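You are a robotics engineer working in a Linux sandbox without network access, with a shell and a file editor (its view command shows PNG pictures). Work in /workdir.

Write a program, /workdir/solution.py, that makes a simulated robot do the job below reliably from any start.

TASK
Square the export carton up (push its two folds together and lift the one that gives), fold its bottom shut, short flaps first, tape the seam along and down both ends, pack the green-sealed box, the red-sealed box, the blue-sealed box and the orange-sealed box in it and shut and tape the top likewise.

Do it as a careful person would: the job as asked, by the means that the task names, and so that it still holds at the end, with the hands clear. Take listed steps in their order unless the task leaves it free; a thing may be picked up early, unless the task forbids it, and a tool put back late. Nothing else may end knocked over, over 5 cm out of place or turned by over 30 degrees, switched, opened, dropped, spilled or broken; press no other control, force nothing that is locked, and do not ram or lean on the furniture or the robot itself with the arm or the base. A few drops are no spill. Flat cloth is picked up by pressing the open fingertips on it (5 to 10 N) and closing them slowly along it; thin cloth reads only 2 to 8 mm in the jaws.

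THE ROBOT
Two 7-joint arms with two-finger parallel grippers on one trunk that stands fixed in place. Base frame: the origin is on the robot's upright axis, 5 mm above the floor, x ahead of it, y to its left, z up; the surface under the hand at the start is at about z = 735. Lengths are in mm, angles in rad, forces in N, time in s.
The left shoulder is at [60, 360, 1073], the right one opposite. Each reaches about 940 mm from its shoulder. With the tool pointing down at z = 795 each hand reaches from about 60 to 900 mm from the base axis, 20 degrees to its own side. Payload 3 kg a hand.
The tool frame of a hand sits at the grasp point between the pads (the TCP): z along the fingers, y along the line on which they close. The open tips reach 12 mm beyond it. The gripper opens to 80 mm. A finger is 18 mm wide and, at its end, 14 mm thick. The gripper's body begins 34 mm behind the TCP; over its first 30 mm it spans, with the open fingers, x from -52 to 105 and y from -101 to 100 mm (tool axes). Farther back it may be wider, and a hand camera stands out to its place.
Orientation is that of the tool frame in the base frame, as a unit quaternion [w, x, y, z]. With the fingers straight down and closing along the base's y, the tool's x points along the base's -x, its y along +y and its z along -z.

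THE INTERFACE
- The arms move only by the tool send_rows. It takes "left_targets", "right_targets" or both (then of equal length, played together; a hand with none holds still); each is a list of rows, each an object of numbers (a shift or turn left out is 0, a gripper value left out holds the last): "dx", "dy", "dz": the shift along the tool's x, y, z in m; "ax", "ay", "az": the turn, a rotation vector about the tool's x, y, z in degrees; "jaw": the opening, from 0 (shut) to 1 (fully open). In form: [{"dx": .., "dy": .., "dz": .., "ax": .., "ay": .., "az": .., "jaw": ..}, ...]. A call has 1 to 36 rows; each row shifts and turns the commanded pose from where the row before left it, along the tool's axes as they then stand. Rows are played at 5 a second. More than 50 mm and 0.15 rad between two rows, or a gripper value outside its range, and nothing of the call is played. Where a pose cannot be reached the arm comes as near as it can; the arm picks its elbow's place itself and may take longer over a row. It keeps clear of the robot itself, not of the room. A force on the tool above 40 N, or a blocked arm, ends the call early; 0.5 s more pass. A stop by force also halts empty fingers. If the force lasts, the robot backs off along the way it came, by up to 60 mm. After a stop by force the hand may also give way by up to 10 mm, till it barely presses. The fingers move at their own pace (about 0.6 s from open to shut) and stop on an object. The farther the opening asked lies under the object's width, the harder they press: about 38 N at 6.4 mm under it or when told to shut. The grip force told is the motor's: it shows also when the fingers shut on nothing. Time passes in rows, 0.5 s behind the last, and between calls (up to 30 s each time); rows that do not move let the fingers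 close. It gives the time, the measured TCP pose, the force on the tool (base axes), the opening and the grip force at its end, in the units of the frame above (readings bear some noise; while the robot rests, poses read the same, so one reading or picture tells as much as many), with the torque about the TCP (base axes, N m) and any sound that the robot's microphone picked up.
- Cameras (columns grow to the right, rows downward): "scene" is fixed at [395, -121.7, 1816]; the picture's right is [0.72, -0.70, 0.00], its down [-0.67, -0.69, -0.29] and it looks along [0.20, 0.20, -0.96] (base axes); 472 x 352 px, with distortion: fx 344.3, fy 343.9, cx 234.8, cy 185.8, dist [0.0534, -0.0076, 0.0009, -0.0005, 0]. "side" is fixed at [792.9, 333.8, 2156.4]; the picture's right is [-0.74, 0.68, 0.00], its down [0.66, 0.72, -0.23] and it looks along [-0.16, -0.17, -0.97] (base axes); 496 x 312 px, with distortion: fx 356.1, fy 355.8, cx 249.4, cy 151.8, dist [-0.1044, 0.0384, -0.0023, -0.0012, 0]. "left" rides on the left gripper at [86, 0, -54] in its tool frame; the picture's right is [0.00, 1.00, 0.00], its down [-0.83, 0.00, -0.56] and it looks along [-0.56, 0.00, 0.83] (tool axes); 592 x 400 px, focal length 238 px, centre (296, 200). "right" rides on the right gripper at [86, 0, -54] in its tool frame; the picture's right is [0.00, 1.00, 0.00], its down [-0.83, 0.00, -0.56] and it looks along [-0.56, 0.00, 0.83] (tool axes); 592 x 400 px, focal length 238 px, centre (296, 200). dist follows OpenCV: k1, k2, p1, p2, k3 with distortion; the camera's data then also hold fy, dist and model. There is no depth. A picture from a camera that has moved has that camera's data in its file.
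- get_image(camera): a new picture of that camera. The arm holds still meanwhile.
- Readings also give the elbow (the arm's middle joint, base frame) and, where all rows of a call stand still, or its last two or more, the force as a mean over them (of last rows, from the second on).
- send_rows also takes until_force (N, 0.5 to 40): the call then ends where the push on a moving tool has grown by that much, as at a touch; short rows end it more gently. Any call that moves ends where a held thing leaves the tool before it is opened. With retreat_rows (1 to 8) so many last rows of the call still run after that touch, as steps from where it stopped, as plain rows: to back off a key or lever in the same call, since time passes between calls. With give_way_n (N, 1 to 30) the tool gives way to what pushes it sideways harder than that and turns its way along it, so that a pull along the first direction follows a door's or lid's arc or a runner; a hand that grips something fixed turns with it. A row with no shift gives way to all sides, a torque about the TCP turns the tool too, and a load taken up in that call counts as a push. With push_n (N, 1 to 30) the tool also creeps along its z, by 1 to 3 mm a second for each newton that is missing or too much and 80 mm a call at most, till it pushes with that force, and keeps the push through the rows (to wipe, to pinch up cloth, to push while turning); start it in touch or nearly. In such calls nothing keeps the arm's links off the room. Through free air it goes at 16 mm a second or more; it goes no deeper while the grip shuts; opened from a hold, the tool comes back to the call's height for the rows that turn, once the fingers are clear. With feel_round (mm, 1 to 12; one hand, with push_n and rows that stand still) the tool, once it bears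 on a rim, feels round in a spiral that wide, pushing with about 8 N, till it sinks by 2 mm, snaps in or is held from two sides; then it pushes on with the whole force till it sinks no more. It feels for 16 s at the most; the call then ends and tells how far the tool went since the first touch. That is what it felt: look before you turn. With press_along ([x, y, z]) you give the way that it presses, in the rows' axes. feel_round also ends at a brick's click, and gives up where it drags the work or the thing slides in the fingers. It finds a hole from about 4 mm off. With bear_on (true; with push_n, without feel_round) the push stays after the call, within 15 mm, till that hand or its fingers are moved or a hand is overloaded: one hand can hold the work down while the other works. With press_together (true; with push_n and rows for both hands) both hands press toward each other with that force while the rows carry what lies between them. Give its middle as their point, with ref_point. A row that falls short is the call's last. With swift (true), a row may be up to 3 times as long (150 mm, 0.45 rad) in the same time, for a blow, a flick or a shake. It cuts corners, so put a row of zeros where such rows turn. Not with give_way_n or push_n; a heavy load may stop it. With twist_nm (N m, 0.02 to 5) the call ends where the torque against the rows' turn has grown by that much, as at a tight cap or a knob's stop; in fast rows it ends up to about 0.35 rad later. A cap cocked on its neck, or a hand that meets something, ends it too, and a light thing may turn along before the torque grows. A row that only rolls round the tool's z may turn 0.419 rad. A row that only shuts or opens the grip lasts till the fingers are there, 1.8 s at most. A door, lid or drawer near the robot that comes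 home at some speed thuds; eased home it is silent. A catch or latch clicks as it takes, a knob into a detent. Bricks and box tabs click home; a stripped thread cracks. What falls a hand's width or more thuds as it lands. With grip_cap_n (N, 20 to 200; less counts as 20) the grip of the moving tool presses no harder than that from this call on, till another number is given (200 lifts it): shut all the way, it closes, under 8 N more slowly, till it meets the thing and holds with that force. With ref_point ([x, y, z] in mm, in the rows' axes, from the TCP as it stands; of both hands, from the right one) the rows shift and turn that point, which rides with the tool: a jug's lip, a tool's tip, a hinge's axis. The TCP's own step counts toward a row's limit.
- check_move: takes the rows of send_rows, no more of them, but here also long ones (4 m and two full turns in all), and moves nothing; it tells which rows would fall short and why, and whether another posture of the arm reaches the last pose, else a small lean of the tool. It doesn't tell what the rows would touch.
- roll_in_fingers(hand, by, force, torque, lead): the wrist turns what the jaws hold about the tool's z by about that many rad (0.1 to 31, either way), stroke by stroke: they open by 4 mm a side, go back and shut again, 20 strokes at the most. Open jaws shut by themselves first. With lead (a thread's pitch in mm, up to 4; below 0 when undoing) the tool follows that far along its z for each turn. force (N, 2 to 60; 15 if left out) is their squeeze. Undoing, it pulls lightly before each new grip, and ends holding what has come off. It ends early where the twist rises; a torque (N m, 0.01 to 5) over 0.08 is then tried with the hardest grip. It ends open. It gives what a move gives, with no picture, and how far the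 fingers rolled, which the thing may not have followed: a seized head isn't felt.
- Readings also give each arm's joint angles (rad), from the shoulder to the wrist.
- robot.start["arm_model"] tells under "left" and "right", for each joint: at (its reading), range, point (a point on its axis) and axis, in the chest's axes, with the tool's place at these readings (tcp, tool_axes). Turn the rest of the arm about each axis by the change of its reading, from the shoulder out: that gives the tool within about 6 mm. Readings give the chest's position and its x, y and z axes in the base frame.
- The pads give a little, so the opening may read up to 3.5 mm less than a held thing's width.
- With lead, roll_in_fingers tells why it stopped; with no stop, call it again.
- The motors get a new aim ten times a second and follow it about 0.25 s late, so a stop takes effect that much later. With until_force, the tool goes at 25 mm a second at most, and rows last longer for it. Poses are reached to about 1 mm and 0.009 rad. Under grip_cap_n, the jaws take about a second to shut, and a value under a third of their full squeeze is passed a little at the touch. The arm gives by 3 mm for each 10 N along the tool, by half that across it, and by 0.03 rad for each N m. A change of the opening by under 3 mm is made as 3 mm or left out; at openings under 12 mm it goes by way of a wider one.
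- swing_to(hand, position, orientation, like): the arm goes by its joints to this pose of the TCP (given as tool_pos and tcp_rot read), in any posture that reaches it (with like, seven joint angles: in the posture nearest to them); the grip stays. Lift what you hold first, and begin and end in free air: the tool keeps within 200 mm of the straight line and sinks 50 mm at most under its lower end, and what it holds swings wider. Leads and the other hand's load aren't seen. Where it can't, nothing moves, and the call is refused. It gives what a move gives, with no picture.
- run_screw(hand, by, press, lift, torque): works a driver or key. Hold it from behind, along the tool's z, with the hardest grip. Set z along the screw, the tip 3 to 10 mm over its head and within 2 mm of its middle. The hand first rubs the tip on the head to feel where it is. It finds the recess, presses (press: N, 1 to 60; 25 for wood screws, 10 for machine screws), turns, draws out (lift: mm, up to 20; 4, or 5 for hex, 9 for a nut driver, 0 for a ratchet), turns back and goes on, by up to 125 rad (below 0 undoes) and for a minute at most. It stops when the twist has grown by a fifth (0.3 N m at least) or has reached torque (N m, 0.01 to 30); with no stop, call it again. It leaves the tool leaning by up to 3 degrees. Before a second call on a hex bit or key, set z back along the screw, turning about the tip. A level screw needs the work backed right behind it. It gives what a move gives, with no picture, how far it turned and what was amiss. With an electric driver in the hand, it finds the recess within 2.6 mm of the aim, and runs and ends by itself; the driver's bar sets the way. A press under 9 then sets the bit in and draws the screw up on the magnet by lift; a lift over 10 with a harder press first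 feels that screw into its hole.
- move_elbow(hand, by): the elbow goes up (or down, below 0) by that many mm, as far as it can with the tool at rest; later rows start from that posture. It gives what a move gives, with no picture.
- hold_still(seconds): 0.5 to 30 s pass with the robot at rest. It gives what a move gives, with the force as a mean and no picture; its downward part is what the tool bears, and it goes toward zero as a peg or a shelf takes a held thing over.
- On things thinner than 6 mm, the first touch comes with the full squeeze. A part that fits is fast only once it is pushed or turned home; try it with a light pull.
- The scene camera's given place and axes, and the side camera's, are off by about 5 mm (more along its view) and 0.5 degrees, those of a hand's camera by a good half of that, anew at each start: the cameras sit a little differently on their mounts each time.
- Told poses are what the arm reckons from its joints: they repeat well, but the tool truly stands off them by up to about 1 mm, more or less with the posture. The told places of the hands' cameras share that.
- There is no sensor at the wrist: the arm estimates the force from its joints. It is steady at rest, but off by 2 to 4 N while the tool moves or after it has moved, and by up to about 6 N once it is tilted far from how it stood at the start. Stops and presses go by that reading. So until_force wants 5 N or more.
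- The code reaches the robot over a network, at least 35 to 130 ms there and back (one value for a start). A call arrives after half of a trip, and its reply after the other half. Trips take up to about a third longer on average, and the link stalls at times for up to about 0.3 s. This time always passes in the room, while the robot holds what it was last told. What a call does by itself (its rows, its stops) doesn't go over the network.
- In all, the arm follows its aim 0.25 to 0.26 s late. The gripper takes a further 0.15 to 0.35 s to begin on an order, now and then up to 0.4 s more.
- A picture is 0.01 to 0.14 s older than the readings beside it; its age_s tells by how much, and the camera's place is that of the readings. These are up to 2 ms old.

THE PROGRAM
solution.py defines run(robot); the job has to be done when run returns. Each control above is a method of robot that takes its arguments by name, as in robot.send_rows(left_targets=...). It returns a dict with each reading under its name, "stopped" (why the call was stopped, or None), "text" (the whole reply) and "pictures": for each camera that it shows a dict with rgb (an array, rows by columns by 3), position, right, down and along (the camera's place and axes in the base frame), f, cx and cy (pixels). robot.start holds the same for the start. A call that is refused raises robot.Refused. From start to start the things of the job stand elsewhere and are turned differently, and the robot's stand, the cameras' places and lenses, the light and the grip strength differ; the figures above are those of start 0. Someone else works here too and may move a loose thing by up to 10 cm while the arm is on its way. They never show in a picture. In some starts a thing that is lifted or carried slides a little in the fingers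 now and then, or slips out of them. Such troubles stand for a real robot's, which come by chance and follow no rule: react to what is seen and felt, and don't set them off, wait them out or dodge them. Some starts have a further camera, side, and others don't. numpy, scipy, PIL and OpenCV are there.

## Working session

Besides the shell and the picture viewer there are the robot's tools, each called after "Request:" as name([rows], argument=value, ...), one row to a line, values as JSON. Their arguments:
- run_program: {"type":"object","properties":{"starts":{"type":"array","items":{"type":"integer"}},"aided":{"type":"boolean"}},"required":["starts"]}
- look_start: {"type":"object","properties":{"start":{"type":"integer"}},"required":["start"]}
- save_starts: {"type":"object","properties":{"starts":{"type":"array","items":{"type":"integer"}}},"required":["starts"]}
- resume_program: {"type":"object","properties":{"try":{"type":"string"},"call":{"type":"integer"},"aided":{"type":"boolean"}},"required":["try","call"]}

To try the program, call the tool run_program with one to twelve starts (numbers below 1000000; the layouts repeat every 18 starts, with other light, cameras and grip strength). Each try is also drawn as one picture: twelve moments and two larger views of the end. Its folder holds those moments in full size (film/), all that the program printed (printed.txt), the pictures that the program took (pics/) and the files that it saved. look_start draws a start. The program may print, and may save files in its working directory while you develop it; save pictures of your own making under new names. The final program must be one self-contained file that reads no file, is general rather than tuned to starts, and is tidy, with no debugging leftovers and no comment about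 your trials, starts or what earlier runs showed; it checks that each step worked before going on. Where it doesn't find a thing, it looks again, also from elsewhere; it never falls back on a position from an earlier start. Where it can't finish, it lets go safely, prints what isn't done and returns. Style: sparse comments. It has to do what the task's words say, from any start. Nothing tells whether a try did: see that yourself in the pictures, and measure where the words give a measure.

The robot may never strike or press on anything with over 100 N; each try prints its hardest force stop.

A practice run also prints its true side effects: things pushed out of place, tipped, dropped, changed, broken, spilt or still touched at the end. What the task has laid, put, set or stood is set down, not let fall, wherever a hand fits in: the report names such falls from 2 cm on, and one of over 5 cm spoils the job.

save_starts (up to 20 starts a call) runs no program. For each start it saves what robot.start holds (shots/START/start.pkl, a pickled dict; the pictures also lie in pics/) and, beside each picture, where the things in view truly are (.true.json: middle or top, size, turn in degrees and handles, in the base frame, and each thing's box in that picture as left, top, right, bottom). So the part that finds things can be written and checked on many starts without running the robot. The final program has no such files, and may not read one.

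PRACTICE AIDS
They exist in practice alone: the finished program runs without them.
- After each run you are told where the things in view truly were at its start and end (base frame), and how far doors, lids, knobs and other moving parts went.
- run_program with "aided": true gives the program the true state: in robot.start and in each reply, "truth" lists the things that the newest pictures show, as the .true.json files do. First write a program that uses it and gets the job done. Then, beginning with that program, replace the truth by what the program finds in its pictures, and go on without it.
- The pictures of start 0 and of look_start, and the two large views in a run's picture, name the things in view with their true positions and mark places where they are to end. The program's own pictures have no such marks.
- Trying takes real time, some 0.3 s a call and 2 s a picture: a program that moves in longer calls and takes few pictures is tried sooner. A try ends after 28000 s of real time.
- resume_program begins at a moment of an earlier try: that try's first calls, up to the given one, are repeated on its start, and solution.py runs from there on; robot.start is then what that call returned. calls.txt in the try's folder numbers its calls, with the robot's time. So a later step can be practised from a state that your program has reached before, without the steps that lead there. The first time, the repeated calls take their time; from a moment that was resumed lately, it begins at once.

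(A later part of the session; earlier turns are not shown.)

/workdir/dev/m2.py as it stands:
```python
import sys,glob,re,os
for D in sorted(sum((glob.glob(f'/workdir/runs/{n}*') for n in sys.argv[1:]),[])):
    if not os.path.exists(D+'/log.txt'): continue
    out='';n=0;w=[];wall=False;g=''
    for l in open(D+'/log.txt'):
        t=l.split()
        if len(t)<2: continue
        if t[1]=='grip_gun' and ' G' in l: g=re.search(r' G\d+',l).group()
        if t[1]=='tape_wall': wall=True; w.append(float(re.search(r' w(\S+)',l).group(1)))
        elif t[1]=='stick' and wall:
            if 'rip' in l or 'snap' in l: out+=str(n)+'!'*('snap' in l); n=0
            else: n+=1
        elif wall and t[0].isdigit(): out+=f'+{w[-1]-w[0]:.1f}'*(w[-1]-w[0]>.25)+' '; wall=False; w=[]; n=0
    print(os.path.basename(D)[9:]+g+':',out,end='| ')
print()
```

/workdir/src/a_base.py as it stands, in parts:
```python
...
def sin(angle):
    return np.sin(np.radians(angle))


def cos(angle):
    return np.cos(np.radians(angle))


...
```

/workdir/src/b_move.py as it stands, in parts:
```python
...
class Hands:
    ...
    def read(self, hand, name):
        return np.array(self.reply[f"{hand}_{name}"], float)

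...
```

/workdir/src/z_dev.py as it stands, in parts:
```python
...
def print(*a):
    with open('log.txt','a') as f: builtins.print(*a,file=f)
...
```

Request:
run_program(starts=[219,220,221,222,223,224,225,226,227], aided=true)

```text
start 219: the program ran to its end; ended at 1079 s after 532 calls; force stops 1, the hardest at 42 N; side effects: none; picture: runs/149_start219/film.png
truly, at the start (base frame, mm): green-sealed box middle [678.0, -236.0, 812.0], turned -39.0 degrees; export carton inside top [626.0, 270.0, 824.0], turned -102.0 degrees; red-sealed box middle [716.0, -192.0, 812.0], turned -39.0 degrees; blue-sealed box middle [751.0, -146.0, 812.0], turned -39.0 degrees; orange-sealed box middle [789.0, -102.0, 812.0], turned -39.0 degrees; export carton back bottom flap middle [551.0, 133.0, 756.0], turned to 0.0 degrees (shut 90.0, open 0.0); export carton front bottom flap middle [583.0, 279.0, 747.0], turned to 0.0 degrees (shut 90.0, open 0.0); export carton left bottom flap middle [593.0, 308.0, 753.0], turned to 0.0 degrees (shut 90.0, open 0.0); export carton right bottom flap middle [548.0, 103.0, 749.0], turned to -0.0 degrees (shut 90.0, open 0.0); ribbed foam stand middle [732.0, -169.0, 762.0], turned -39.0 degrees; export carton back wall middle [662.0, 109.0, 756.0], turned to 178.0 degrees (shut 90.0, open 0.0); export carton left wall middle [700.0, 285.0, 753.0], turned to 2.0 degrees (shut 90.0, open 0.0); export carton right wall middle [656.0, 79.0, 749.0], turned to 2.0 degrees (shut 90.0, open 0.0)
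truly, at the end (base frame, mm): export carton middle [496.0, -39.0, 822.0], turned 169.0 degrees; green-sealed box middle [526.0, 95.0, 816.0], turned -11.0 degrees; red-sealed box middle [521.0, 70.0, 816.0], turned -11.0 degrees; blue-sealed box middle [516.0, 46.0, 816.0], turned -11.0 degrees; orange-sealed box middle [507.0, -1.0, 816.0], turned -11.0 degrees; export carton front top flap middle [503.0, -1.0, 898.0], turned to 90.2 degrees (shut 90.0, open 0.0); export carton back top flap middle [516.0, 75.0, 898.0], turned to 90.2 degrees (shut 90.0, open 0.0); export carton left top flap middle [577.0, 23.0, 894.0], turned to 89.9 degrees (shut 90.0, open 0.0); export carton right top flap middle [442.0, 51.0, 894.0], turned to 89.9 degrees (shut 90.0, open 0.0); export carton back wall middle [523.0, 112.0, 822.0], turned to 91.1 degrees (shut 90.0, open 0.0); export carton left wall middle [614.0, 16.0, 822.0], turned to 88.9 degrees (shut 90.0, open 0.0); export carton right wall middle [405.0, 58.0, 822.0], turned to 88.9 degrees (shut 90.0, open 0.0); export carton front bottom flap middle [503.0, -1.0, 747.0], turned to 90.0 degrees (shut 90.0, open 0.0); export carton back bottom flap middle [516.0, 75.0, 747.0], turned to 90.0 degrees (shut 90.0, open 0.0); export carton left bottom flap middle [577.0, 23.0, 751.0], turned to 89.7 degrees (shut 90.0, open 0.0); ribbed foam stand middle [732.0, -169.0, 762.0], turned -39.0 degrees
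truly, parts that move: export carton back bottom flap turns from 90 (shut) to 0 (open) degrees: 0 at the start, -91.9 to 90.3 on the way, 90 at the end; export carton front bottom flap turns from 90 (shut) to 0 (open) degrees: 0 at the start, -91.3 to 90.3 on the way, 90 at the end; export carton left bottom flap turns from 90 (shut) to 0 (open) degrees: 0 at the start, 0 to 140.5 on the way, 89.7 at the end; export carton right bottom flap turns from 90 (shut) to 0 (open) degrees: -0 at the start, -0 to 142.8 on the way, 89.8 at the end; export carton back wall turns from 90 (shut) to 0 (open) degrees: 178 at the start, 45 to 178 on the way, 91.1 at the end; export carton left wall turns from 90 (shut) to 0 (open) degrees: 2 at the start, 2 to 135 on the way, 88.9 at the end; export carton right wall turns from 90 (shut) to 0 (open) degrees: 2 at the start, 2 to 89.3 on the way, 88.9 at the end; export carton back top flap turns from 90 (shut) to 0 (open) degrees: 0 at the start, -91.2 to 90.3 on the way, 90.2 at the end

start 220: the program ran to its end; ended at 1077 s after 518 calls; force stops 0; side effects: none; picture: runs/149_start220/film.png
truly, at the start (base frame, mm): green-sealed box middle [700.0, -343.0, 812.0], turned 34.0 degrees; export carton inside top [524.0, 155.0, 823.0], turned -155.0 degrees; red-sealed box middle [670.0, -293.0, 812.0], turned 34.0 degrees; blue-sealed box middle [636.0, -246.0, 812.0], turned 34.0 degrees; orange-sealed box middle [606.0, -197.0, 812.0], turned 34.0 degrees; export carton left wall middle [581.0, 104.0, 753.0], turned to 2.0 degrees (shut 90.0, open 0.0); export carton left bottom flap middle [534.0, 204.0, 753.0], turned to 0.0 degrees (shut 90.0, open 0.0); export carton left top flap middle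 [627.0, 4.0, 753.0], turned to 0.0 degrees (shut 90.0, open 0.0); export carton front bottom flap middle [505.0, 195.0, 746.0], turned to 0.0 degrees (shut 90.0, open 0.0); ribbed foam stand middle [652.0, -270.0, 762.0], turned 34.0 degrees; export carton front top flap middle [601.0, -12.0, 746.0], turned to 0.0 degrees (shut 90.0, open 0.0); carton leaflet middle [943.0, 43.0, 877.0], turned -100.0 degrees; red tape gun middle [660.0, 406.0, 774.0], turned 15.0 degrees; export carton back top flap middle [465.0, -75.0, 756.0], turned to 0.0 degrees (shut 90.0, open 0.0); export carton right top flap middle [436.0, -84.0, 749.0], turned to -0.0 degrees (shut 90.0, open 0.0); export carton back wall middle [417.0, 29.0, 756.0], turned to 178.0 degrees (shut 90.0, open 0.0)
truly, at the end (base frame, mm): export carton middle [409.0, -34.0, 822.0], turned 151.0 degrees; green-sealed box middle [478.0, 82.0, 815.0], turned -29.0 degrees; export carton inside top [446.0, 33.0, 752.0], turned 151.0 degrees; red-sealed box middle [465.0, 62.0, 815.0], turned -29.0 degrees; blue-sealed box middle [453.0, 36.0, 815.0], turned -29.0 degrees; orange-sealed box middle [431.0, -1.0, 815.0], turned 151.0 degrees; export carton front top flap middle [428.0, -1.0, 898.0], turned to 90.3 degrees (shut 90.0, open 0.0); export carton back top flap middle [464.0, 68.0, 898.0], turned to 90.2 degrees (shut 90.0, open 0.0); export carton right top flap middle [386.0, 67.0, 894.0], turned to 90.0 degrees (shut 90.0, open 0.0); export carton left top flap middle [505.0, -1.0, 894.0], turned to 89.9 degrees (shut 90.0, open 0.0); export carton back wall middle [482.0, 101.0, 822.0], turned to 90.9 degrees (shut 90.0, open 0.0); export carton right wall middle [353.0, 86.0, 822.0], turned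 to 89.1 degrees (shut 90.0, open 0.0); export carton left wall middle [539.0, -19.0, 822.0], turned to 89.1 degrees (shut 90.0, open 0.0); export carton back bottom flap middle [464.0, 68.0, 746.0], turned to 90.0 degrees (shut 90.0, open 0.0); export carton left bottom flap middle [505.0, -1.0, 750.0], turned to 89.7 degrees (shut 90.0, open 0.0); red tape gun middle [663.0, 406.0, 774.0], turned 15.0 degrees
truly, parts that move: export carton left wall turns from 90 (shut) to 0 (open) degrees: 2 at the start, 2 to 135 on the way, 89.1 at the end; export carton left bottom flap turns from 90 (shut) to 0 (open) degrees: 0 at the start, 0 to 141.2 on the way, 89.7 at the end; export carton left top flap turns from 90 (shut) to 0 (open) degrees: 0 at the start, -0.1 to 94.5 on the way, 89.9 at the end; export carton front bottom flap turns from 90 (shut) to 0 (open) degrees: 0 at the start, -91.2 to 90.3 on the way, 90 at the end; export carton front top flap turns from 90 (shut) to 0 (open) degrees: 0 at the start, -91.2 to 90.3 on the way, 90.3 at the end; export carton back top flap turns from 90 (shut) to 0 (open) degrees: 0 at the start, -91.6 to 90.3 on the way, 90.2 at the end; export carton right top flap turns from 90 (shut) to 0 (open) degrees: -0 at the start, -0 to 94.7 on the way, 90 at the end; export carton back wall turns from 90 (shut) to 0 (open) degrees: 178 at the start, 45 to 178 on the way, 90.9 at the end

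start 221: the program ran to its end; ended at 1076 s after 530 calls; force stops 0; side effects: none; picture: runs/149_start221/film.png
truly, at the start (base frame, mm): green-sealed box middle [642.0, -140.0, 809.0], turned 147.0 degrees; export carton inside top [571.0, 282.0, 820.0], turned -100.0 degrees; red-sealed box middle [608.0, -188.0, 809.0], turned 147.0 degrees; blue-sealed box middle [578.0, -238.0, 809.0], turned 147.0 degrees; orange-sealed box middle [545.0, -285.0, 809.0], turned 147.0 degrees; ribbed foam stand middle [594.0, -213.0, 759.0], turned 147.0 degrees; export carton left wall middle [645.0, 299.0, 750.0], turned to 2.0 degrees (shut 90.0, open 0.0); export carton left bottom flap middle [537.0, 319.0, 750.0], turned to 0.0 degrees (shut 90.0, open 0.0); export carton back wall middle [612.0, 122.0, 753.0], turned to 178.0 degrees (shut 90.0, open 0.0); export carton front bottom flap middle [528.0, 290.0, 744.0], turned to 0.0 degrees (shut 90.0, open 0.0); export carton left top flap middle [753.0, 279.0, 750.0], turned to 0.0 degrees (shut 90.0, open 0.0); export carton front top flap middle [751.0, 248.0, 744.0], turned to 0.0 degrees (shut 90.0, open 0.0); export carton back bottom flap middle [500.0, 142.0, 753.0], turned to 0.0 degrees (shut 90.0, open 0.0); export carton right wall middle [607.0, 92.0, 746.0], turned to 2.0 degrees (shut 90.0, open 0.0); export carton back top flap middle [724.0, 101.0, 753.0], turned to 0.0 degrees (shut 90.0, open 0.0); export carton right bottom flap middle [499.0, 112.0, 746.0], turned to -0.0 degrees (shut 90.0, open 0.0)
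truly, at the end (base frame, mm): export carton middle [418.0, -37.0, 819.0], turned 155.0 degrees; green-sealed box middle [478.0, 85.0, 812.0], turned 155.0 degrees; red-sealed box middle [467.0, 63.0, 812.0], turned 155.0 degrees; blue-sealed box middle [456.0, 40.0, 812.0], turned 155.0 degrees; orange-sealed box middle [437.0, -1.0, 812.0], turned 155.0 degrees; export carton front top flap middle [434.0, -2.0, 895.0], turned to 90.3 degrees (shut 90.0, open 0.0); export carton back top flap middle [465.0, 69.0, 895.0], turned to 90.2 degrees (shut 90.0, open 0.0); export carton left top flap middle [512.0, 4.0, 891.0], turned to 90.0 degrees (shut 90.0, open 0.0); export carton right top flap middle [388.0, 63.0, 891.0], turned to 90.0 degrees (shut 90.0, open 0.0); export carton back wall middle [481.0, 103.0, 819.0], turned to 90.8 degrees (shut 90.0, open 0.0); export carton left wall middle [546.0, -12.0, 819.0], turned to 89.2 degrees (shut 90.0, open 0.0); export carton right wall middle [353.0, 79.0, 819.0], turned to 89.2 degrees (shut 90.0, open 0.0); export carton front bottom flap middle [434.0, -2.0, 744.0], turned to 90.0 degrees (shut 90.0, open 0.0); export carton back bottom flap middle [465.0, 69.0, 744.0], turned to 90.0 degrees (shut 90.0, open 0.0); export carton left bottom flap middle [512.0, 4.0, 747.0], turned to 89.7 degrees (shut 90.0, open 0.0); ribbed foam stand middle [594.0, -213.0, 759.0], turned 147.0 degrees
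truly, parts that move: export carton left wall turns from 90 (shut) to 0 (open) degrees: 2 at the start, 2 to 135 on the way, 89.2 at the end; export carton left bottom flap turns from 90 (shut) to 0 (open) degrees: 0 at the start, 0 to 140.9 on the way, 89.7 at the end; export carton back wall turns from 90 (shut) to 0 (open) degrees: 178 at the start, 45 to 178 on the way, 90.8 at the end; export carton front bottom flap turns from 90 (shut) to 0 (open) degrees: 0 at the start, -91.2 to 90.3 on the way, 90 at the end; export carton left top flap turns from 90 (shut) to 0 (open) degrees: 0 at the start, 0 to 94.8 on the way, 90 at the end; export carton front top flap turns from 90 (shut) to 0 (open) degrees: 0 at the start, -91.2 to 90.3 on the way, 90.3 at the end; export carton back bottom flap turns from 90 (shut) to 0 (open) degrees: 0 at the start, -91.9 to 90.3 on the way, 90 at the end; export carton right wall turns from 90 (shut) to 0 (open) degrees: 2 at the start, 2 to 89.4 on the way, 89.2 at the end

start 222: the program ran to its end; ended at 1137 s after 533 calls; force stops 0; side effects: none; picture: runs/149_start222/film.png
truly, at the start (base frame, mm): green-sealed box middle [840.0, 66.0, 804.0], turned 176.0 degrees; export carton inside top [631.0, 143.0, 815.0], turned 177.0 degrees; red-sealed box middle [834.0, 9.0, 804.0], turned 176.0 degrees; blue-sealed box middle [831.0, -49.0, 804.0], turned 176.0 degrees; orange-sealed box middle [825.0, -107.0, 804.0], turned 176.0 degrees; export carton back top flap middle [471.0, -31.0, 748.0], turned to 0.0 degrees (shut 90.0, open 0.0); export carton back bottom flap middle [484.0, 196.0, 748.0], turned to 0.0 degrees (shut 90.0, open 0.0); export carton front bottom flap middle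 [633.0, 187.0, 739.0], turned to 0.0 degrees (shut 90.0, open 0.0); export carton left bottom flap middle [663.0, 182.0, 745.0], turned to 0.0 degrees (shut 90.0, open 0.0); export carton right top flap middle [441.0, -26.0, 741.0], turned to -0.0 degrees (shut 90.0, open 0.0); export carton front top flap middle [620.0, -40.0, 739.0], turned to 0.0 degrees (shut 90.0, open 0.0); export carton left top flap middle [651.0, -38.0, 745.0], turned to 0.0 degrees (shut 90.0, open 0.0)
truly, at the end (base frame, mm): export carton middle [493.0, -38.0, 814.0], turned 167.0 degrees; green-sealed box middle [526.0, 94.0, 807.0], turned -14.0 degrees; export carton inside top [510.0, 37.0, 745.0], turned 167.0 degrees; red-sealed box middle [514.0, 71.0, 807.0], turned -14.0 degrees; blue-sealed box middle [512.0, 45.0, 807.0], turned -13.0 degrees; orange-sealed box middle [504.0, 0.0, 807.0], turned -13.0 degrees; export carton front top flap middle [502.0, -1.0, 890.0], turned to 90.2 degrees (shut 90.0, open 0.0); export carton back top flap middle [517.0, 75.0, 890.0], turned to 90.2 degrees (shut 90.0, open 0.0); export carton right top flap middle [443.0, 54.0, 886.0], turned to 89.9 degrees (shut 90.0, open 0.0); export carton left top flap middle [576.0, 21.0, 886.0], turned to 89.9 degrees (shut 90.0, open 0.0); export carton back wall middle [526.0, 112.0, 814.0], turned to 90.9 degrees (shut 90.0, open 0.0); export carton right wall middle [405.0, 62.0, 814.0], turned to 89.1 degrees (shut 90.0, open 0.0); export carton left wall middle [613.0, 13.0, 814.0], turned to 89.1 degrees (shut 90.0, open 0.0); export carton back bottom flap middle [517.0, 75.0, 739.0], turned to 90.0 degrees (shut 90.0, open 0.0); export carton front bottom flap middle [502.0, -1.0, 739.0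], turned to 90.0 degrees (shut 90.0, open 0.0); export carton left bottom flap middle [576.0, 21.0, 742.0], turned to 89.7 degrees (shut 90.0, open 0.0)
truly, parts that move: export carton back top flap turns from 90 (shut) to 0 (open) degrees: 0 at the start, -91.2 to 90.3 on the way, 90.2 at the end; export carton back bottom flap turns from 90 (shut) to 0 (open) degrees: 0 at the start, -92 to 90.3 on the way, 90 at the end; export carton front bottom flap turns from 90 (shut) to 0 (open) degrees: 0 at the start, -91.6 to 90.3 on the way, 90 at the end; export carton left bottom flap turns from 90 (shut) to 0 (open) degrees: 0 at the start, 0 to 139.5 on the way, 89.7 at the end; export carton right top flap turns from 90 (shut) to 0 (open) degrees: -0 at the start, -0.1 to 94.7 on the way, 89.9 at the end; export carton front top flap turns from 90 (shut) to 0 (open) degrees: 0 at the start, -91 to 90.3 on the way, 90.2 at the end; export carton left top flap turns from 90 (shut) to 0 (open) degrees: 0 at the start, 0 to 94.1 on the way, 89.9 at the end; export carton back wall turns from 90 (shut) to 0 (open) degrees: 178 at the start, 45 to 178 on the way, 90.9 at the end

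start 223: the program ran to its end; ended at 1077 s after 530 calls; force stops 0; side effects: none; picture: runs/149_start223/film.png
truly, at the start (base frame, mm): green-sealed box middle [684.0, -241.0, 803.0], turned 103.0 degrees; export carton inside top [646.0, 157.0, 815.0], turned 166.0 degrees; red-sealed box middle [627.0, -252.0, 803.0], turned 103.0 degrees; blue-sealed box middle [571.0, -267.0, 803.0], turned 103.0 degrees; orange-sealed box middle [514.0, -277.0, 803.0], turned 103.0 degrees; export carton back wall middle [484.0, 127.0, 747.0], turned to 178.0 degrees (shut 90.0, open 0.0); export carton back bottom flap middle [512.0, 237.0, 747.0], turned to 0.0 degrees (shut 90.0, open 0.0); export carton front bottom flap middle [657.0, 200.0, 738.0], turned to 0.0 degrees (shut 90.0, open 0.0); export carton left wall middle [658.0, 82.0, 744.0], turned to 2.0 degrees (shut 90.0, open 0.0); export carton left bottom flap middle [685.0, 189.0, 744.0], turned to 0.0 degrees (shut 90.0, open 0.0); export carton back top flap middle [456.0, 17.0, 747.0], turned to 0.0 degrees (shut 90.0, open 0.0); ribbed foam stand middle [599.0, -260.0, 753.0], turned 103.0 degrees; export carton right top flap middle [427.0, 28.0, 740.0], turned to -0.0 degrees (shut 90.0, open 0.0); export carton front top flap middle [601.0, -20.0, 738.0], turned to 0.0 degrees (shut 90.0, open 0.0); red tape gun middle [573.0, 388.0, 765.0], turned 17.0 degrees; export carton left top flap middle [631.0, -24.0, 744.0], turned to 0.0 degrees (shut 90.0, open 0.0)
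truly, at the end (base frame, mm): export carton middle [433.0, -37.0, 813.0], turned 167.0 degrees; green-sealed box middle [466.0, 94.0, 807.0], turned 167.0 degrees; red-sealed box middle [460.0, 70.0, 807.0], turned 167.0 degrees; blue-sealed box middle [455.0, 46.0, 807.0], turned 167.0 degrees; orange-sealed box middle [445.0, 2.0, 807.0], turned 167.0 degrees; export carton front top flap middle [441.0, 0.0, 889.0], turned to 90.2 degrees (shut 90.0, open 0.0); export carton back top flap middle [457.0, 76.0, 889.0], turned to 90.2 degrees (shut 90.0, open 0.0); export carton right top flap middle [382.0, 53.0, 885.0], turned to 89.9 degrees (shut 90.0, open 0.0); export carton left top flap middle [516.0, 22.0, 885.0], turned to 89.9 degrees (shut 90.0, open 0.0); export carton back wall middle [466.0, 113.0, 813.0], turned to 90.6 degrees (shut 90.0, open 0.0); export carton right wall middle [345.0, 62.0, 813.0], turned to 89.4 degrees (shut 90.0, open 0.0); export carton left wall middle [553.0, 14.0, 813.0], turned to 89.4 degrees (shut 90.0, open 0.0); export carton front bottom flap middle [441.0, 0.0, 738.0], turned to 90.0 degrees (shut 90.0, open 0.0); export carton back bottom flap middle [457.0, 76.0, 738.0], turned to 90.0 degrees (shut 90.0, open 0.0); export carton left bottom flap middle [516.0, 22.0, 742.0], turned to 89.7 degrees (shut 90.0, open 0.0); red tape gun middle [576.0, 389.0, 765.0], turned 18.0 degrees
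truly, parts that move: export carton back wall turns from 90 (shut) to 0 (open) degrees: 178 at the start, 45 to 178 on the way, 90.6 at the end; export carton back bottom flap turns from 90 (shut) to 0 (open) degrees: 0 at the start, -91.7 to 90.3 on the way, 90 at the end; export carton front bottom flap turns from 90 (shut) to 0 (open) degrees: 0 at the start, -90.8 to 90.3 on the way, 90 at the end; export carton left wall turns from 90 (shut) to 0 (open) degrees: 2 at the start, 2 to 135 on the way, 89.4 at the end; export carton left bottom flap turns from 90 (shut) to 0 (open) degrees: 0 at the start, 0 to 142.3 on the way, 89.7 at the end; export carton back top flap turns from 90 (shut) to 0 (open) degrees: 0 at the start, -91.5 to 90.3 on the way, 90.2 at the end; export carton right top flap turns from 90 (shut) to 0 (open) degrees: -0 at the start, -0 to 94.6 on the way, 89.9 at the end; export carton front top flap turns from 90 (shut) to 0 (open) degrees: 0 at the start, -91.2 to 90.3 on the way, 90.2 at the end

start 224: the program ran to its end; ended at 1064 s after 516 calls; force stops 0; side effects: none; picture: runs/149_start224/film.png
truly, at the start (base frame, mm): green-sealed box middle [700.0, -84.0, 809.0], turned 167.0 degrees; export carton inside top [590.0, 284.0, 821.0], turned -116.0 degrees; red-sealed box middle [684.0, -140.0, 809.0], turned 167.0 degrees; blue-sealed box middle [673.0, -197.0, 809.0], turned 167.0 degrees; orange-sealed box middle [658.0, -253.0, 809.0], turned 167.0 degrees; ribbed foam stand middle [680.0, -169.0, 759.0], turned 167.0 degrees; export carton left bottom flap middle [567.0, 328.0, 750.0], turned to 0.0 degrees (shut 90.0, open 0.0); export carton front bottom flap middle [550.0, 303.0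, 744.0], turned to 0.0 degrees (shut 90.0, open 0.0); export carton left wall middle [666.0, 281.0, 750.0], turned to 2.0 degrees (shut 90.0, open 0.0); export carton back bottom flap middle [485.0, 168.0, 753.0], turned to 0.0 degrees (shut 90.0, open 0.0); export carton back wall middle [588.0, 118.0, 753.0], turned to 178.0 degrees (shut 90.0, open 0.0); export carton right bottom flap middle [476.0, 139.0, 746.0], turned to -0.0 degrees (shut 90.0, open 0.0); export carton right wall middle [575.0, 91.0, 746.0], turned to 2.0 degrees (shut 90.0, open 0.0); export carton left top flap middle [765.0, 233.0, 750.0], turned to 0.0 degrees (shut 90.0, open 0.0); export carton front top flap middle [755.0, 204.0, 744.0], turned to 0.0 degrees (shut 90.0, open 0.0); export carton back top flap middle [690.0, 69.0, 753.0], turned to 0.0 degrees (shut 90.0, open 0.0)
truly, at the end (base frame, mm): export carton middle [417.0, -31.0, 819.0], turned 153.0 degrees; green-sealed box middle [483.0, 89.0, 813.0], turned 153.0 degrees; export carton inside top [452.0, 38.0, 750.0], turned 153.0 degrees; red-sealed box middle [473.0, 66.0, 813.0], turned 153.0 degrees; blue-sealed box middle [459.0, 45.0, 813.0], turned 153.0 degrees; orange-sealed box middle [438.0, 2.0, 813.0], turned 153.0 degrees; export carton front top flap middle [434.0, 3.0, 895.0], turned to 90.3 degrees (shut 90.0, open 0.0); export carton back top flap middle [467.0, 73.0, 895.0], turned to 90.2 degrees (shut 90.0, open 0.0); export carton left top flap middle [512.0, 7.0, 891.0], turned to 90.0 degrees (shut 90.0, open 0.0); export carton right top flap middle [390.0, 70.0, 891.0], turned to 90.0 degrees (shut 90.0, open 0.0); export carton back wall middle [485.0, 107.0, 819.0], turned to 91.0 degrees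 (shut 90.0, open 0.0); export carton left wall middle [546.0, -10.0, 819.0], turned to 89.0 degrees (shut 90.0, open 0.0); export carton right wall middle [356.0, 87.0, 819.0], turned to 89.0 degrees (shut 90.0, open 0.0); export carton front bottom flap middle [434.0, 3.0, 744.0], turned to 90.0 degrees (shut 90.0, open 0.0); export carton back bottom flap middle [467.0, 73.0, 744.0], turned to 90.0 degrees (shut 90.0, open 0.0); export carton left bottom flap middle [512.0, 7.0, 748.0], turned to 89.7 degrees (shut 90.0, open 0.0)
truly, parts that move: export carton left bottom flap turns from 90 (shut) to 0 (open) degrees: 0 at the start, 0 to 143.2 on the way, 89.7 at the end; export carton front bottom flap turns from 90 (shut) to 0 (open) degrees: 0 at the start, -92.2 to 90.3 on the way, 90 at the end; export carton left wall turns from 90 (shut) to 0 (open) degrees: 2 at the start, 2 to 135 on the way, 89 at the end; export carton back bottom flap turns from 90 (shut) to 0 (open) degrees: 0 at the start, -91.7 to 90.3 on the way, 90 at the end; export carton back wall turns from 90 (shut) to 0 (open) degrees: 178 at the start, 45 to 178 on the way, 91 at the end; export carton right bottom flap turns from 90 (shut) to 0 (open) degrees: -0 at the start, -0.1 to 140.6 on the way, 89.8 at the end; export carton right wall turns from 90 (shut) to 0 (open) degrees: 2 at the start, 2 to 89.3 on the way, 89 at the end; export carton left top flap turns from 90 (shut) to 0 (open) degrees: 0 at the start, 0 to 95.5 on the way, 90 at the end

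start 225: the program ran to its end; ended at 1202 s after 585 calls; force stops 0; side effects: none; picture: runs/149_start225/film.png
truly, at the start (base frame, mm): green-sealed box middle [757.0, -89.0, 809.0], turned -164.0 degrees; export carton inside top [470.0, 300.0, 820.0], turned -124.0 degrees; red-sealed box middle [770.0, -145.0, 809.0], turned -164.0 degrees; blue-sealed box middle [788.0, -200.0, 809.0], turned -164.0 degrees; orange-sealed box middle [802.0, -257.0, 809.0], turned -164.0 degrees; export carton left wall middle [545.0, 286.0, 750.0], turned to 2.0 degrees (shut 90.0, open 0.0); export carton left bottom flap middle [453.0, 347.0, 750.0], turned to 0.0 degrees (shut 90.0, open 0.0); export carton front bottom flap middle [433.0, 324.0, 744.0], turned to 0.0 degrees (shut 90.0, open 0.0); ribbed foam stand middle [780.0, -172.0, 759.0], turned -164.0 degrees; export carton back wall middle [444.0, 137.0, 753.0], turned to 178.0 degrees (shut 90.0, open 0.0); export carton back bottom flap middle [350.0, 200.0, 753.0], turned to 0.0 degrees (shut 90.0, open 0.0); export carton left top flap middle [636.0, 225.0, 750.0], turned to 0.0 degrees (shut 90.0, open 0.0); export carton front top flap middle [622.0, 198.0, 744.0], turned to 0.0 degrees (shut 90.0, open 0.0); export carton right wall middle [427.0, 111.0, 746.0], turned to 2.0 degrees (shut 90.0, open 0.0); export carton right bottom flap middle [336.0, 173.0, 746.0], turned to -0.0 degrees (shut 90.0, open 0.0); export carton back top flap middle [539.0, 73.0, 753.0], turned to 0.0 degrees (shut 90.0, open 0.0)
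truly, at the end (base frame, mm): export carton middle [479.0, -46.0, 819.0], turned 167.0 degrees; green-sealed box middle [515.0, 84.0, 812.0], turned -15.0 degrees; export carton inside top [497.0, 29.0, 750.0], turned 167.0 degrees; red-sealed box middle [510.0, 60.0, 812.0], turned -15.0 degrees; blue-sealed box middle [505.0, 36.0, 812.0], turned -15.0 degrees; orange-sealed box middle [493.0, -8.0, 812.0], turned -15.0 degrees; export carton back top flap middle [505.0, 67.0, 895.0], turned to 90.2 degrees (shut 90.0, open 0.0); export carton front top flap middle [488.0, -8.0, 895.0], turned to 90.2 degrees (shut 90.0, open 0.0); export carton right top flap middle [430.0, 45.0, 891.0], turned to 89.9 degrees (shut 90.0, open 0.0); export carton left top flap middle [563.0, 13.0, 891.0], turned to 89.9 degrees (shut 90.0, open 0.0); export carton back wall middle [514.0, 104.0, 819.0], turned to 90.5 degrees (shut 90.0, open 0.0); export carton right wall middle [393.0, 54.0, 819.0], turned to 89.5 degrees (shut 90.0, open 0.0); export carton left wall middle [601.0, 5.0, 819.0], turned to 89.5 degrees (shut 90.0, open 0.0); export carton back bottom flap middle [505.0, 67.0, 744.0], turned to 90.0 degrees (shut 90.0, open 0.0); export carton front bottom flap middle [488.0, -8.0, 744.0], turned to 90.0 degrees (shut 90.0, open 0.0); ribbed foam stand middle [780.0, -172.0, 759.0], turned -164.0 degrees
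truly, parts that move: export carton left wall turns from 90 (shut) to 0 (open) degrees: 2 at the start, 2 to 135 on the way, 89.5 at the end; export carton left bottom flap turns from 90 (shut) to 0 (open) degrees: 0 at the start, 0 to 141.1 on the way, 89.7 at the end; export carton front bottom flap turns from 90 (shut) to 0 (open) degrees: 0 at the start, -91 to 90.3 on the way, 90 at the end; export carton back wall turns from 90 (shut) to 0 (open) degrees: 178 at the start, 45 to 178 on the way, 90.5 at the end; export carton back bottom flap turns from 90 (shut) to 0 (open) degrees: 0 at the start, -91.1 to 90.3 on the way, 90 at the end; export carton left top flap turns from 90 (shut) to 0 (open) degrees: 0 at the start, 0 to 93.9 on the way, 89.9 at the end; export carton front top flap turns from 90 (shut) to 0 (open) degrees: 0 at the start, -90.6 to 90.3 on the way, 90.2 at the end; export carton right wall turns from 90 (shut) to 0 (open) degrees: 2 at the start, 2 to 135 on the way, 89.5 at the end

start 226: the program ran to its end; ended at 1095 s after 546 calls; force stops 2, the hardest at 45 N; side effects: none; picture: runs/149_start226/film.png
truly, at the start (base frame, mm): green-sealed box middle [592.0, -68.0, 807.0], turned -148.0 degrees; export carton inside top [525.0, 267.0, 818.0], turned -149.0 degrees; red-sealed box middle [621.0, -118.0, 807.0], turned -148.0 degrees; blue-sealed box middle [654.0, -166.0, 807.0], turned -148.0 degrees; orange-sealed box middle [683.0, -216.0, 807.0], turned -148.0 degrees; export carton left wall middle [587.0, 223.0, 748.0], turned to 2.0 degrees (shut 90.0, open 0.0); export carton left bottom flap middle [530.0, 317.0, 748.0], turned to 0.0 degrees (shut 90.0, open 0.0); export carton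 front bottom flap middle [502.0, 305.0, 742.0], turned to 0.0 degrees (shut 90.0, open 0.0); ribbed foam stand middle [638.0, -142.0, 757.0], turned -148.0 degrees; export carton left top flap middle [643.0, 129.0, 748.0], turned to 0.0 degrees (shut 90.0, open 0.0); export carton front top flap middle [620.0, 110.0, 742.0], turned to 0.0 degrees (shut 90.0, open 0.0); carton leaflet middle [922.0, 229.0, 872.0], turned -85.0 degrees; export carton back wall middle [432.0, 130.0, 751.0], turned to 178.0 degrees (shut 90.0, open 0.0); export carton back bottom flap middle [374.0, 228.0, 751.0], turned to 0.0 degrees (shut 90.0, open 0.0); red tape gun middle [626.0, 583.0, 769.0], turned 11.0 degrees
truly, at the end (base frame, mm): export carton middle [444.0, 85.0, 817.0], turned 165.0 degrees; green-sealed box middle [485.0, 214.0, 810.0], turned 165.0 degrees; export carton inside top [464.0, 159.0, 748.0], turned 165.0 degrees; red-sealed box middle [475.0, 191.0, 810.0], turned -15.0 degrees; blue-sealed box middle [468.0, 167.0, 810.0], turned -15.0 degrees; orange-sealed box middle [457.0, 121.0, 810.0], turned 164.0 degrees; export carton front top flap middle [454.0, 121.0, 893.0], turned to 90.3 degrees (shut 90.0, open 0.0); export carton back top flap middle [472.0, 197.0, 893.0], turned to 90.2 degrees (shut 90.0, open 0.0); export carton left top flap middle [529.0, 141.0, 889.0], turned to 89.9 degrees (shut 90.0, open 0.0); export carton right top flap middle [397.0, 178.0, 889.0], turned to 89.9 degrees (shut 90.0, open 0.0); export carton back wall middle [482.0, 233.0, 817.0], turned to 90.9 degrees (shut 90.0, open 0.0); export carton left wall middle [566.0, 131.0, 817.0], turned to 89.1 degrees (shut 90.0, open 0.0); export carton right wall middle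 [360.0, 187.0, 817.0], turned to 89.1 degrees (shut 90.0, open 0.0); export carton back bottom flap middle [472.0, 197.0, 742.0], turned to 90.0 degrees (shut 90.0, open 0.0); export carton left bottom flap middle [529.0, 141.0, 745.0], turned to 89.7 degrees (shut 90.0, open 0.0); ribbed foam stand middle [638.0, -142.0, 757.0], turned -148.0 degrees
truly, parts that move: export carton left wall turns from 90 (shut) to 0 (open) degrees: 2 at the start, 2 to 135 on the way, 89.1 at the end; export carton left bottom flap turns from 90 (shut) to 0 (open) degrees: 0 at the start, 0 to 141 on the way, 89.7 at the end; export carton front bottom flap turns from 90 (shut) to 0 (open) degrees: 0 at the start, -92 to 90.3 on the way, 90 at the end; export carton left top flap turns from 90 (shut) to 0 (open) degrees: 0 at the start, 0 to 95.7 on the way, 89.9 at the end; export carton front top flap turns from 90 (shut) to 0 (open) degrees: 0 at the start, -91.7 to 90.3 on the way, 90.3 at the end; export carton back wall turns from 90 (shut) to 0 (open) degrees: 178 at the start, 45 to 178 on the way, 90.9 at the end; export carton back bottom flap turns from 90 (shut) to 0 (open) degrees: 0 at the start, -91.7 to 90.3 on the way, 90 at the end; export carton back top flap turns from 90 (shut) to 0 (open) degrees: 0 at the start, -91.6 to 90.3 on the way, 90.2 at the end

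start 227: the program ran to its end; ended at 1479 s after 706 calls; force stops 1, the hardest at 40 N; side effects: none; picture: runs/149_start227/film.png
truly, at the start (base frame, mm): green-sealed box middle [574.0, -50.0, 803.0], turned -149.0 degrees; export carton inside top [523.0, 294.0, 814.0], turned -87.0 degrees; red-sealed box middle [602.0, -100.0, 803.0], turned -149.0 degrees; blue-sealed box middle [634.0, -149.0, 803.0], turned -149.0 degrees; orange-sealed box middle [662.0, -200.0, 803.0], turned -149.0 degrees; ribbed foam stand middle [619.0, -124.0, 753.0], turned -149.0 degrees; export carton left bottom flap middle [481.0, 322.0, 744.0], turned to 0.0 degrees (shut 90.0, open 0.0); export carton left wall middle [591.0, 327.0, 744.0], turned to 2.0 degrees (shut 90.0, open 0.0); export carton front bottom flap middle [479.0, 291.0, 738.0], turned to 0.0 degrees (shut 90.0, open 0.0); export carton back bottom flap middle [486.0, 142.0, 747.0], turned to 0.0 degrees (shut 90.0, open 0.0); export carton back wall middle [600.0, 147.0, 747.0], turned to 178.0 degrees (shut 90.0, open 0.0); export carton right bottom flap middle [491.0, 112.0, 740.0], turned to -0.0 degrees (shut 90.0, open 0.0); export carton right wall middle [601.0, 117.0, 740.0], turned to 2.0 degrees (shut 90.0, open 0.0); export carton left top flap middle [701.0, 332.0, 744.0], turned to 0.0 degrees (shut 90.0, open 0.0); export carton front top flap middle [706.0, 302.0, 738.0], turned to 0.0 degrees (shut 90.0, open 0.0); export carton back top flap middle [714.0, 153.0, 747.0], turned to 0.0 degrees (shut 90.0, open 0.0)
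truly, at the end (base frame, mm): export carton middle [465.0, 92.0, 813.0], turned 170.0 degrees; green-sealed box middle [492.0, 222.0, 806.0], turned -10.0 degrees; red-sealed box middle [487.0, 198.0, 806.0], turned -10.0 degrees; blue-sealed box middle [483.0, 173.0, 806.0], turned -10.0 degrees; orange-sealed box middle [477.0, 128.0, 806.0], turned -10.0 degrees; export carton front top flap middle [471.0, 130.0, 889.0], turned to 90.2 degrees (shut 90.0, open 0.0); export carton back top flap middle [482.0, 206.0, 889.0], turned to 90.1 degrees (shut 90.0, open 0.0); export carton left top flap middle [544.0, 156.0, 885.0], turned to 89.9 degrees (shut 90.0, open 0.0); export carton right top flap middle [409.0, 180.0, 885.0], turned to 89.9 degrees (shut 90.0, open 0.0); export carton back wall middle [489.0, 244.0, 813.0], turned to 90.8 degrees (shut 90.0, open 0.0); export carton left wall middle [582.0, 150.0, 813.0], turned to 89.2 degrees (shut 90.0, open 0.0); export carton right wall middle [371.0, 186.0, 813.0], turned to 89.2 degrees (shut 90.0, open 0.0); export carton back bottom flap middle [482.0, 206.0, 738.0], turned to 90.0 degrees (shut 90.0, open 0.0); export carton left bottom flap middle [544.0, 156.0, 741.0], turned to 89.7 degrees (shut 90.0, open 0.0); ribbed foam stand middle [619.0, -124.0, 753.0], turned -149.0 degrees; red tape gun middle [567.0, 636.0, 765.0], turned 19.0 degrees
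truly, parts that move: export carton left bottom flap turns from 90 (shut) to 0 (open) degrees: 0 at the start, 0 to 139.7 on the way, 89.7 at the end; export carton left wall turns from 90 (shut) to 0 (open) degrees: 2 at the start, 2 to 135 on the way, 89.2 at the end; export carton front bottom flap turns from 90 (shut) to 0 (open) degrees: 0 at the start, -90.9 to 90.3 on the way, 90 at the end; export carton back bottom flap turns from 90 (shut) to 0 (open) degrees: 0 at the start, -91.5 to 90.3 on the way, 90 at the end; export carton back wall turns from 90 (shut) to 0 (open) degrees: 178 at the start, 45 to 178 on the way, 90.8 at the end; export carton right bottom flap turns from 90 (shut) to 0 (open) degrees: -0 at the start, -0.1 to 141.8 on the way, 89.8 at the end; export carton right wall turns from 90 (shut) to 0 (open) degrees: 2 at the start, 2 to 89.6 on the way, 89.2 at the end; export carton left top flap turns from 90 (shut) to 0 (open) degrees: 0 at the start, 0 to 94.2 on the way, 89.9 at the end
```

```bash
cd /workdir; python3 dev/m2.py 149; grep "^Trying\|^FAILED\|^DONE" runs/149*/log.txt | cut -c15-150
```

```text
219 G21: 112 11+0.6 211 112+0.8 | 220 G38: 111 10 111 11 | 221 G27: 111 21+0.8 23 11+0.4 | 222 G27: 112 211+0.6 111 111+0.6 | 223 G37: 21 21 111 111 | 224 G36: 111 10 111 111 | 225 G24: 111 111+0.8 111 121+0.8 | 226 G25: 111 111+0.5 111 10 | 227 G31: 111 11 111 20 | 
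219/log.txt:DONE t 1079.2
220/log.txt:DONE t 1076.6
221/log.txt:DONE t 1076.2
222/log.txt:DONE t 1136.5
223/log.txt:DONE t 1076.6
224/log.txt:DONE t 1064.0
225/log.txt:Trying to tape the top: stopped (left hand): the held thing left the tool; the commanded pose is now the measured one
225/log.txt:DONE t 1202.2
226/log.txt:Trying to fold the short bottom flaps: stopped in row 5 (left hand): the force on the tool passed its limit at 44 N (the rea
226/log.txt:DONE t 1094.9
227/log.txt:Trying to tape the bottom: stopped (left hand): the held thing left the tool; the commanded pose is now the measured one
227/log.txt:Trying to tape the bottom: stopped (left hand): the held thing left the tool; the commanded pose is now the measured one
227/log.txt:Trying to tape the bottom: stopped in row 7 (left hand): the held thing left the tool; the commanded pose is now the measure
227/log.txt:DONE t 1478.8
```

```bash
cd /workdir; grep "passed its limit" runs/149*/log.txt | grep -v Trying | cut -c15-190; awk '/^== 6/{p=1} /^== 8/{p=0} p' runs/149_start226/log.txt | grep -v " stations " | cut -c1-150
```

```text
219/log.txt:  85 square_up r F[-1 1 2] w69.5 th91 stopped in row 13 (right hand): the force on the tool passed its limit at 42 N (the readings are from after the stop)
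226/log.txt:  136 fold_short_flaps l F[3 -1 4] w60.0 Q[-10 -33 48 163 42 25 -14] r F[0 0 6] w59.8  stopped in row 23 (left hand): the force on the tool passed its limit at 45 N
226/log.txt:  137 fold_short_flaps l F[2 0 3] w60.0 r F[1 -2 6] w59.8  stopped in row 5 (left hand): the force on the tool passed its limit at 44 N (the readings are from after
227/log.txt:  251 drag_gun l F[0 0 0] w9.9  stopped in row 2 (left hand): the force on the tool passed its limit at 40 N (the readings are from after the stop)
== 6 spread the long bottom flaps call 110 t 230.0 
* measure_carton p25 m0.72 [464.2 152.9 -15.1  86.4   0. ] [-1 2 -1 1 3 3 2 4] err [-0.2  0.8 -0.6] th86 z151.7 
  117 spread_long_flaps l F[0 2 -1] w60.0 r F[-2 -1 2] w60.0 
  118 spread_long_flaps l F[0 -1 3] w60.0 r F[0 2 7] w60.0 
  119 spread_long_flaps hold_ l F[0 -1 3] w60.0 r F[0 2 6] w60.0 
  120 spread_long_flaps l F[1 2 -1] w60.0 r F[-1 -2 2] w60.0 
* measure_carton p27 m0.70 [464.  153.  -15.1  86.7   0. ] [-51 1 -49 0 2 3 2 4] err [-0.5  0.7 -0. ] th86 z151.7 bb-51 fb-52
== 7 fold the short bottom flaps call 126 t 258.4 
* measure_carton p29 m0.72 [464.  153.1 -15.2  86.9   0. ] [-51 1 -49 -1 2 3 2 4] err [-0.5  0.8 -0.1] th86 z151.7 bb-51 fb-52
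  132 fold_short_flaps l F[0 0 1] w60.0 Q[-5 -52 38 162 33 61 -9] r F[-1 0 1] w59.8 
  133 fold_short_flaps l F[-3 2 0] w60.0 Q[-9 -45 40 158 32 58 -10] r F[4 -1 2] w59.8 
* measure_carton p31 m0.80 [468.2 162.5  -8.8  83.3   0. ] [-51 0 -48 1 2 1 2 1] err [-0.4  0.4  0.3] th84 z151.8 bb-51 fb-52 lb13 rb15
  136 fold_short_flaps l F[3 -1 4] w60.0 Q[-10 -33 48 163 42 25 -14] r F[0 0 6] w59.8  stopped in row 23 (left hand): the force on the tool passed its
  137 fold_short_flaps l F[2 0 3] w60.0 r F[1 -2 6] w59.8  stopped in row 5 (left hand): the force on the tool passed its limit at 44 N (the readings 
Trying to fold the short bottom flaps: stopped in row 5 (left hand): the force on the tool passed its limit at 44 N (the readings are from after the s
  138 back_off l F[1 1 0] w60.0 Q[-10 -46 40 157 35 43 -12] r F[0 0 1] w59.8 
* measure_carton p33 m0.76 [471.  164.1  -9.7  84.4   0. ] [-50 85 -49 85 2 3 2 4] err [-0.4  1.2 -0.4] th84 z151.7 bb-51 fb-51 lb43 rb44
* measure_carton p35 m0.71 [470.8 164.1  -9.4  83.9   0. ] [-50 85 -49 84 2 3 2 4] err [-0.7  1.2 -0.1] th84 z151.7 bb-51 fb-51 lb43 rb44
  150 bring_to_work l F[-2 -18 5] w19.2 r F[5 18 2] w19.5 
  151 bring_to_work l F[-6 -18 5] w19.2 r F[8 18 2] w19.5 
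  152 bring_to_work l F[1 1 -2] w20.0 r F[0 -1 0] w19.8 
* measure_carton p37 m0.74 [465.5 163.9 -17.5  88.6   0. ] [-50 85 -49 85 2 3 2 4] err [-0.7  1.5 -0.4] th88 z151.7 bb-51 fb-51 lb43 rb44
  159 fold_short_flaps l F[0 1 -1] w59.8 Q[-4 -52 34 164 31 60 -12] r F[-1 1 2] w60.0 
  160 fold_short_flaps l F[-1 2 0] w59.8 Q[-7 -45 36 160 30 56 -12] r F[0 0 2] w60.0 
* measure_carton p39 m0.76 [465.6 162.6 -16.5  87.8   0. ] [-50 85 -48 85 2 1 1 2] err [-0.3  0.3  0.6] th88 z151.7 bb-51 fb-51 lb43 rb44
  163 fold_short_flaps l F[4 -1 3] w59.8 r F[-7 1 7] w60.0 
  164 fold_short_flaps hold_ l F[3 -1 3] w59.8 r F[-7 2 6] w60.0 
  165 fold_short_flaps l F[1 0 1] w79.8 r F[-1 2 2] w80.0 
* measure_carton p41 m0.73 [464.4 163.6 -16.7  88.6   0. ] [-50 84 -49 85 2 3 2 4] err [-0.8  1.  -0.4] th88 z151.7 bb-51 fb-52 lb86 rb86
```

```bash
cd /workdir && cat > dev/m4.py <<'E'
import glob,re,sys,numpy as np
out=[]
for f in sorted(glob.glob('/workdir/runs/1[2-9]*/log.txt')):
    if int(f[14:17])<int(sys.argv[1]): continue
    t=open(f).read()
    if '== 7 ' not in t: continue
    t=t.split('== 7 ')[1].split('== 8 ')[0]
    m=[np.array(x.split(),float) for x in re.findall(r'_carton p\d+ m\S+ \[([^\]]*)\]',t)]
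    if len(m)>2:
        a=np.radians(m[0][2]); d=m[1]-m[0]
        out.append(f"{f[23:-8]}:c{m[0][3]:.0f} x{d[0]*np.cos(a)+d[1]*np.sin(a):.0f} y{-d[0]*np.sin(a)+d[1]*np.cos(a):.0f} h{d[2]:.0f} dc{d[3]:.0f}")
print(' | '.join(out))
E
python3 dev/m4.py 120
```

```text
125:c88 x1 y0 h2 dc0 | 126:c87 x-0 y1 h1 dc2 | 127:c87 x1 y2 h1 dc2 | 128:c86 x1 y-0 h2 dc2 | 129:c88 x1 y1 h2 dc0 | 130:c89 x1 y2 h2 dc-0 | 131:c88 x-1 y-3 h2 dc-0 | 132:c87 x-0 y-2 h1 dc2 | 133:c88 x1 y3 h1 dc1 | 134:c87 x-0 y-2 h2 dc1 | 215:c87 x-0 y-0 h1 dc2 | 207:c87 x1 y1 h2 dc1 | 215:c87 x0 y-3 h2 dc1 | 216:c88 x1 y-1 h1 dc1 | 207:c88 x0 y-2 h2 dc1 | 215:c88 x-1 y-4 h2 dc0 | 216:c88 x3 y20 h13 dc-10 | 219:c86 x-1 y-4 h3 dc2 | 220:c88 x-0 y-0 h1 dc-0 | 221:c86 x-1 y3 h2 dc3 | 222:c87 x-1 y-5 h3 dc1 | 223:c86 x-0 y-2 h2 dc2 | 224:c87 x0 y3 h2 dc1 | 225:c86 x0 y2 h2 dc2 | 226:c87 x2 y10 h6 dc-4 | 227:c87 x-1 y-2 h2 dc2
```

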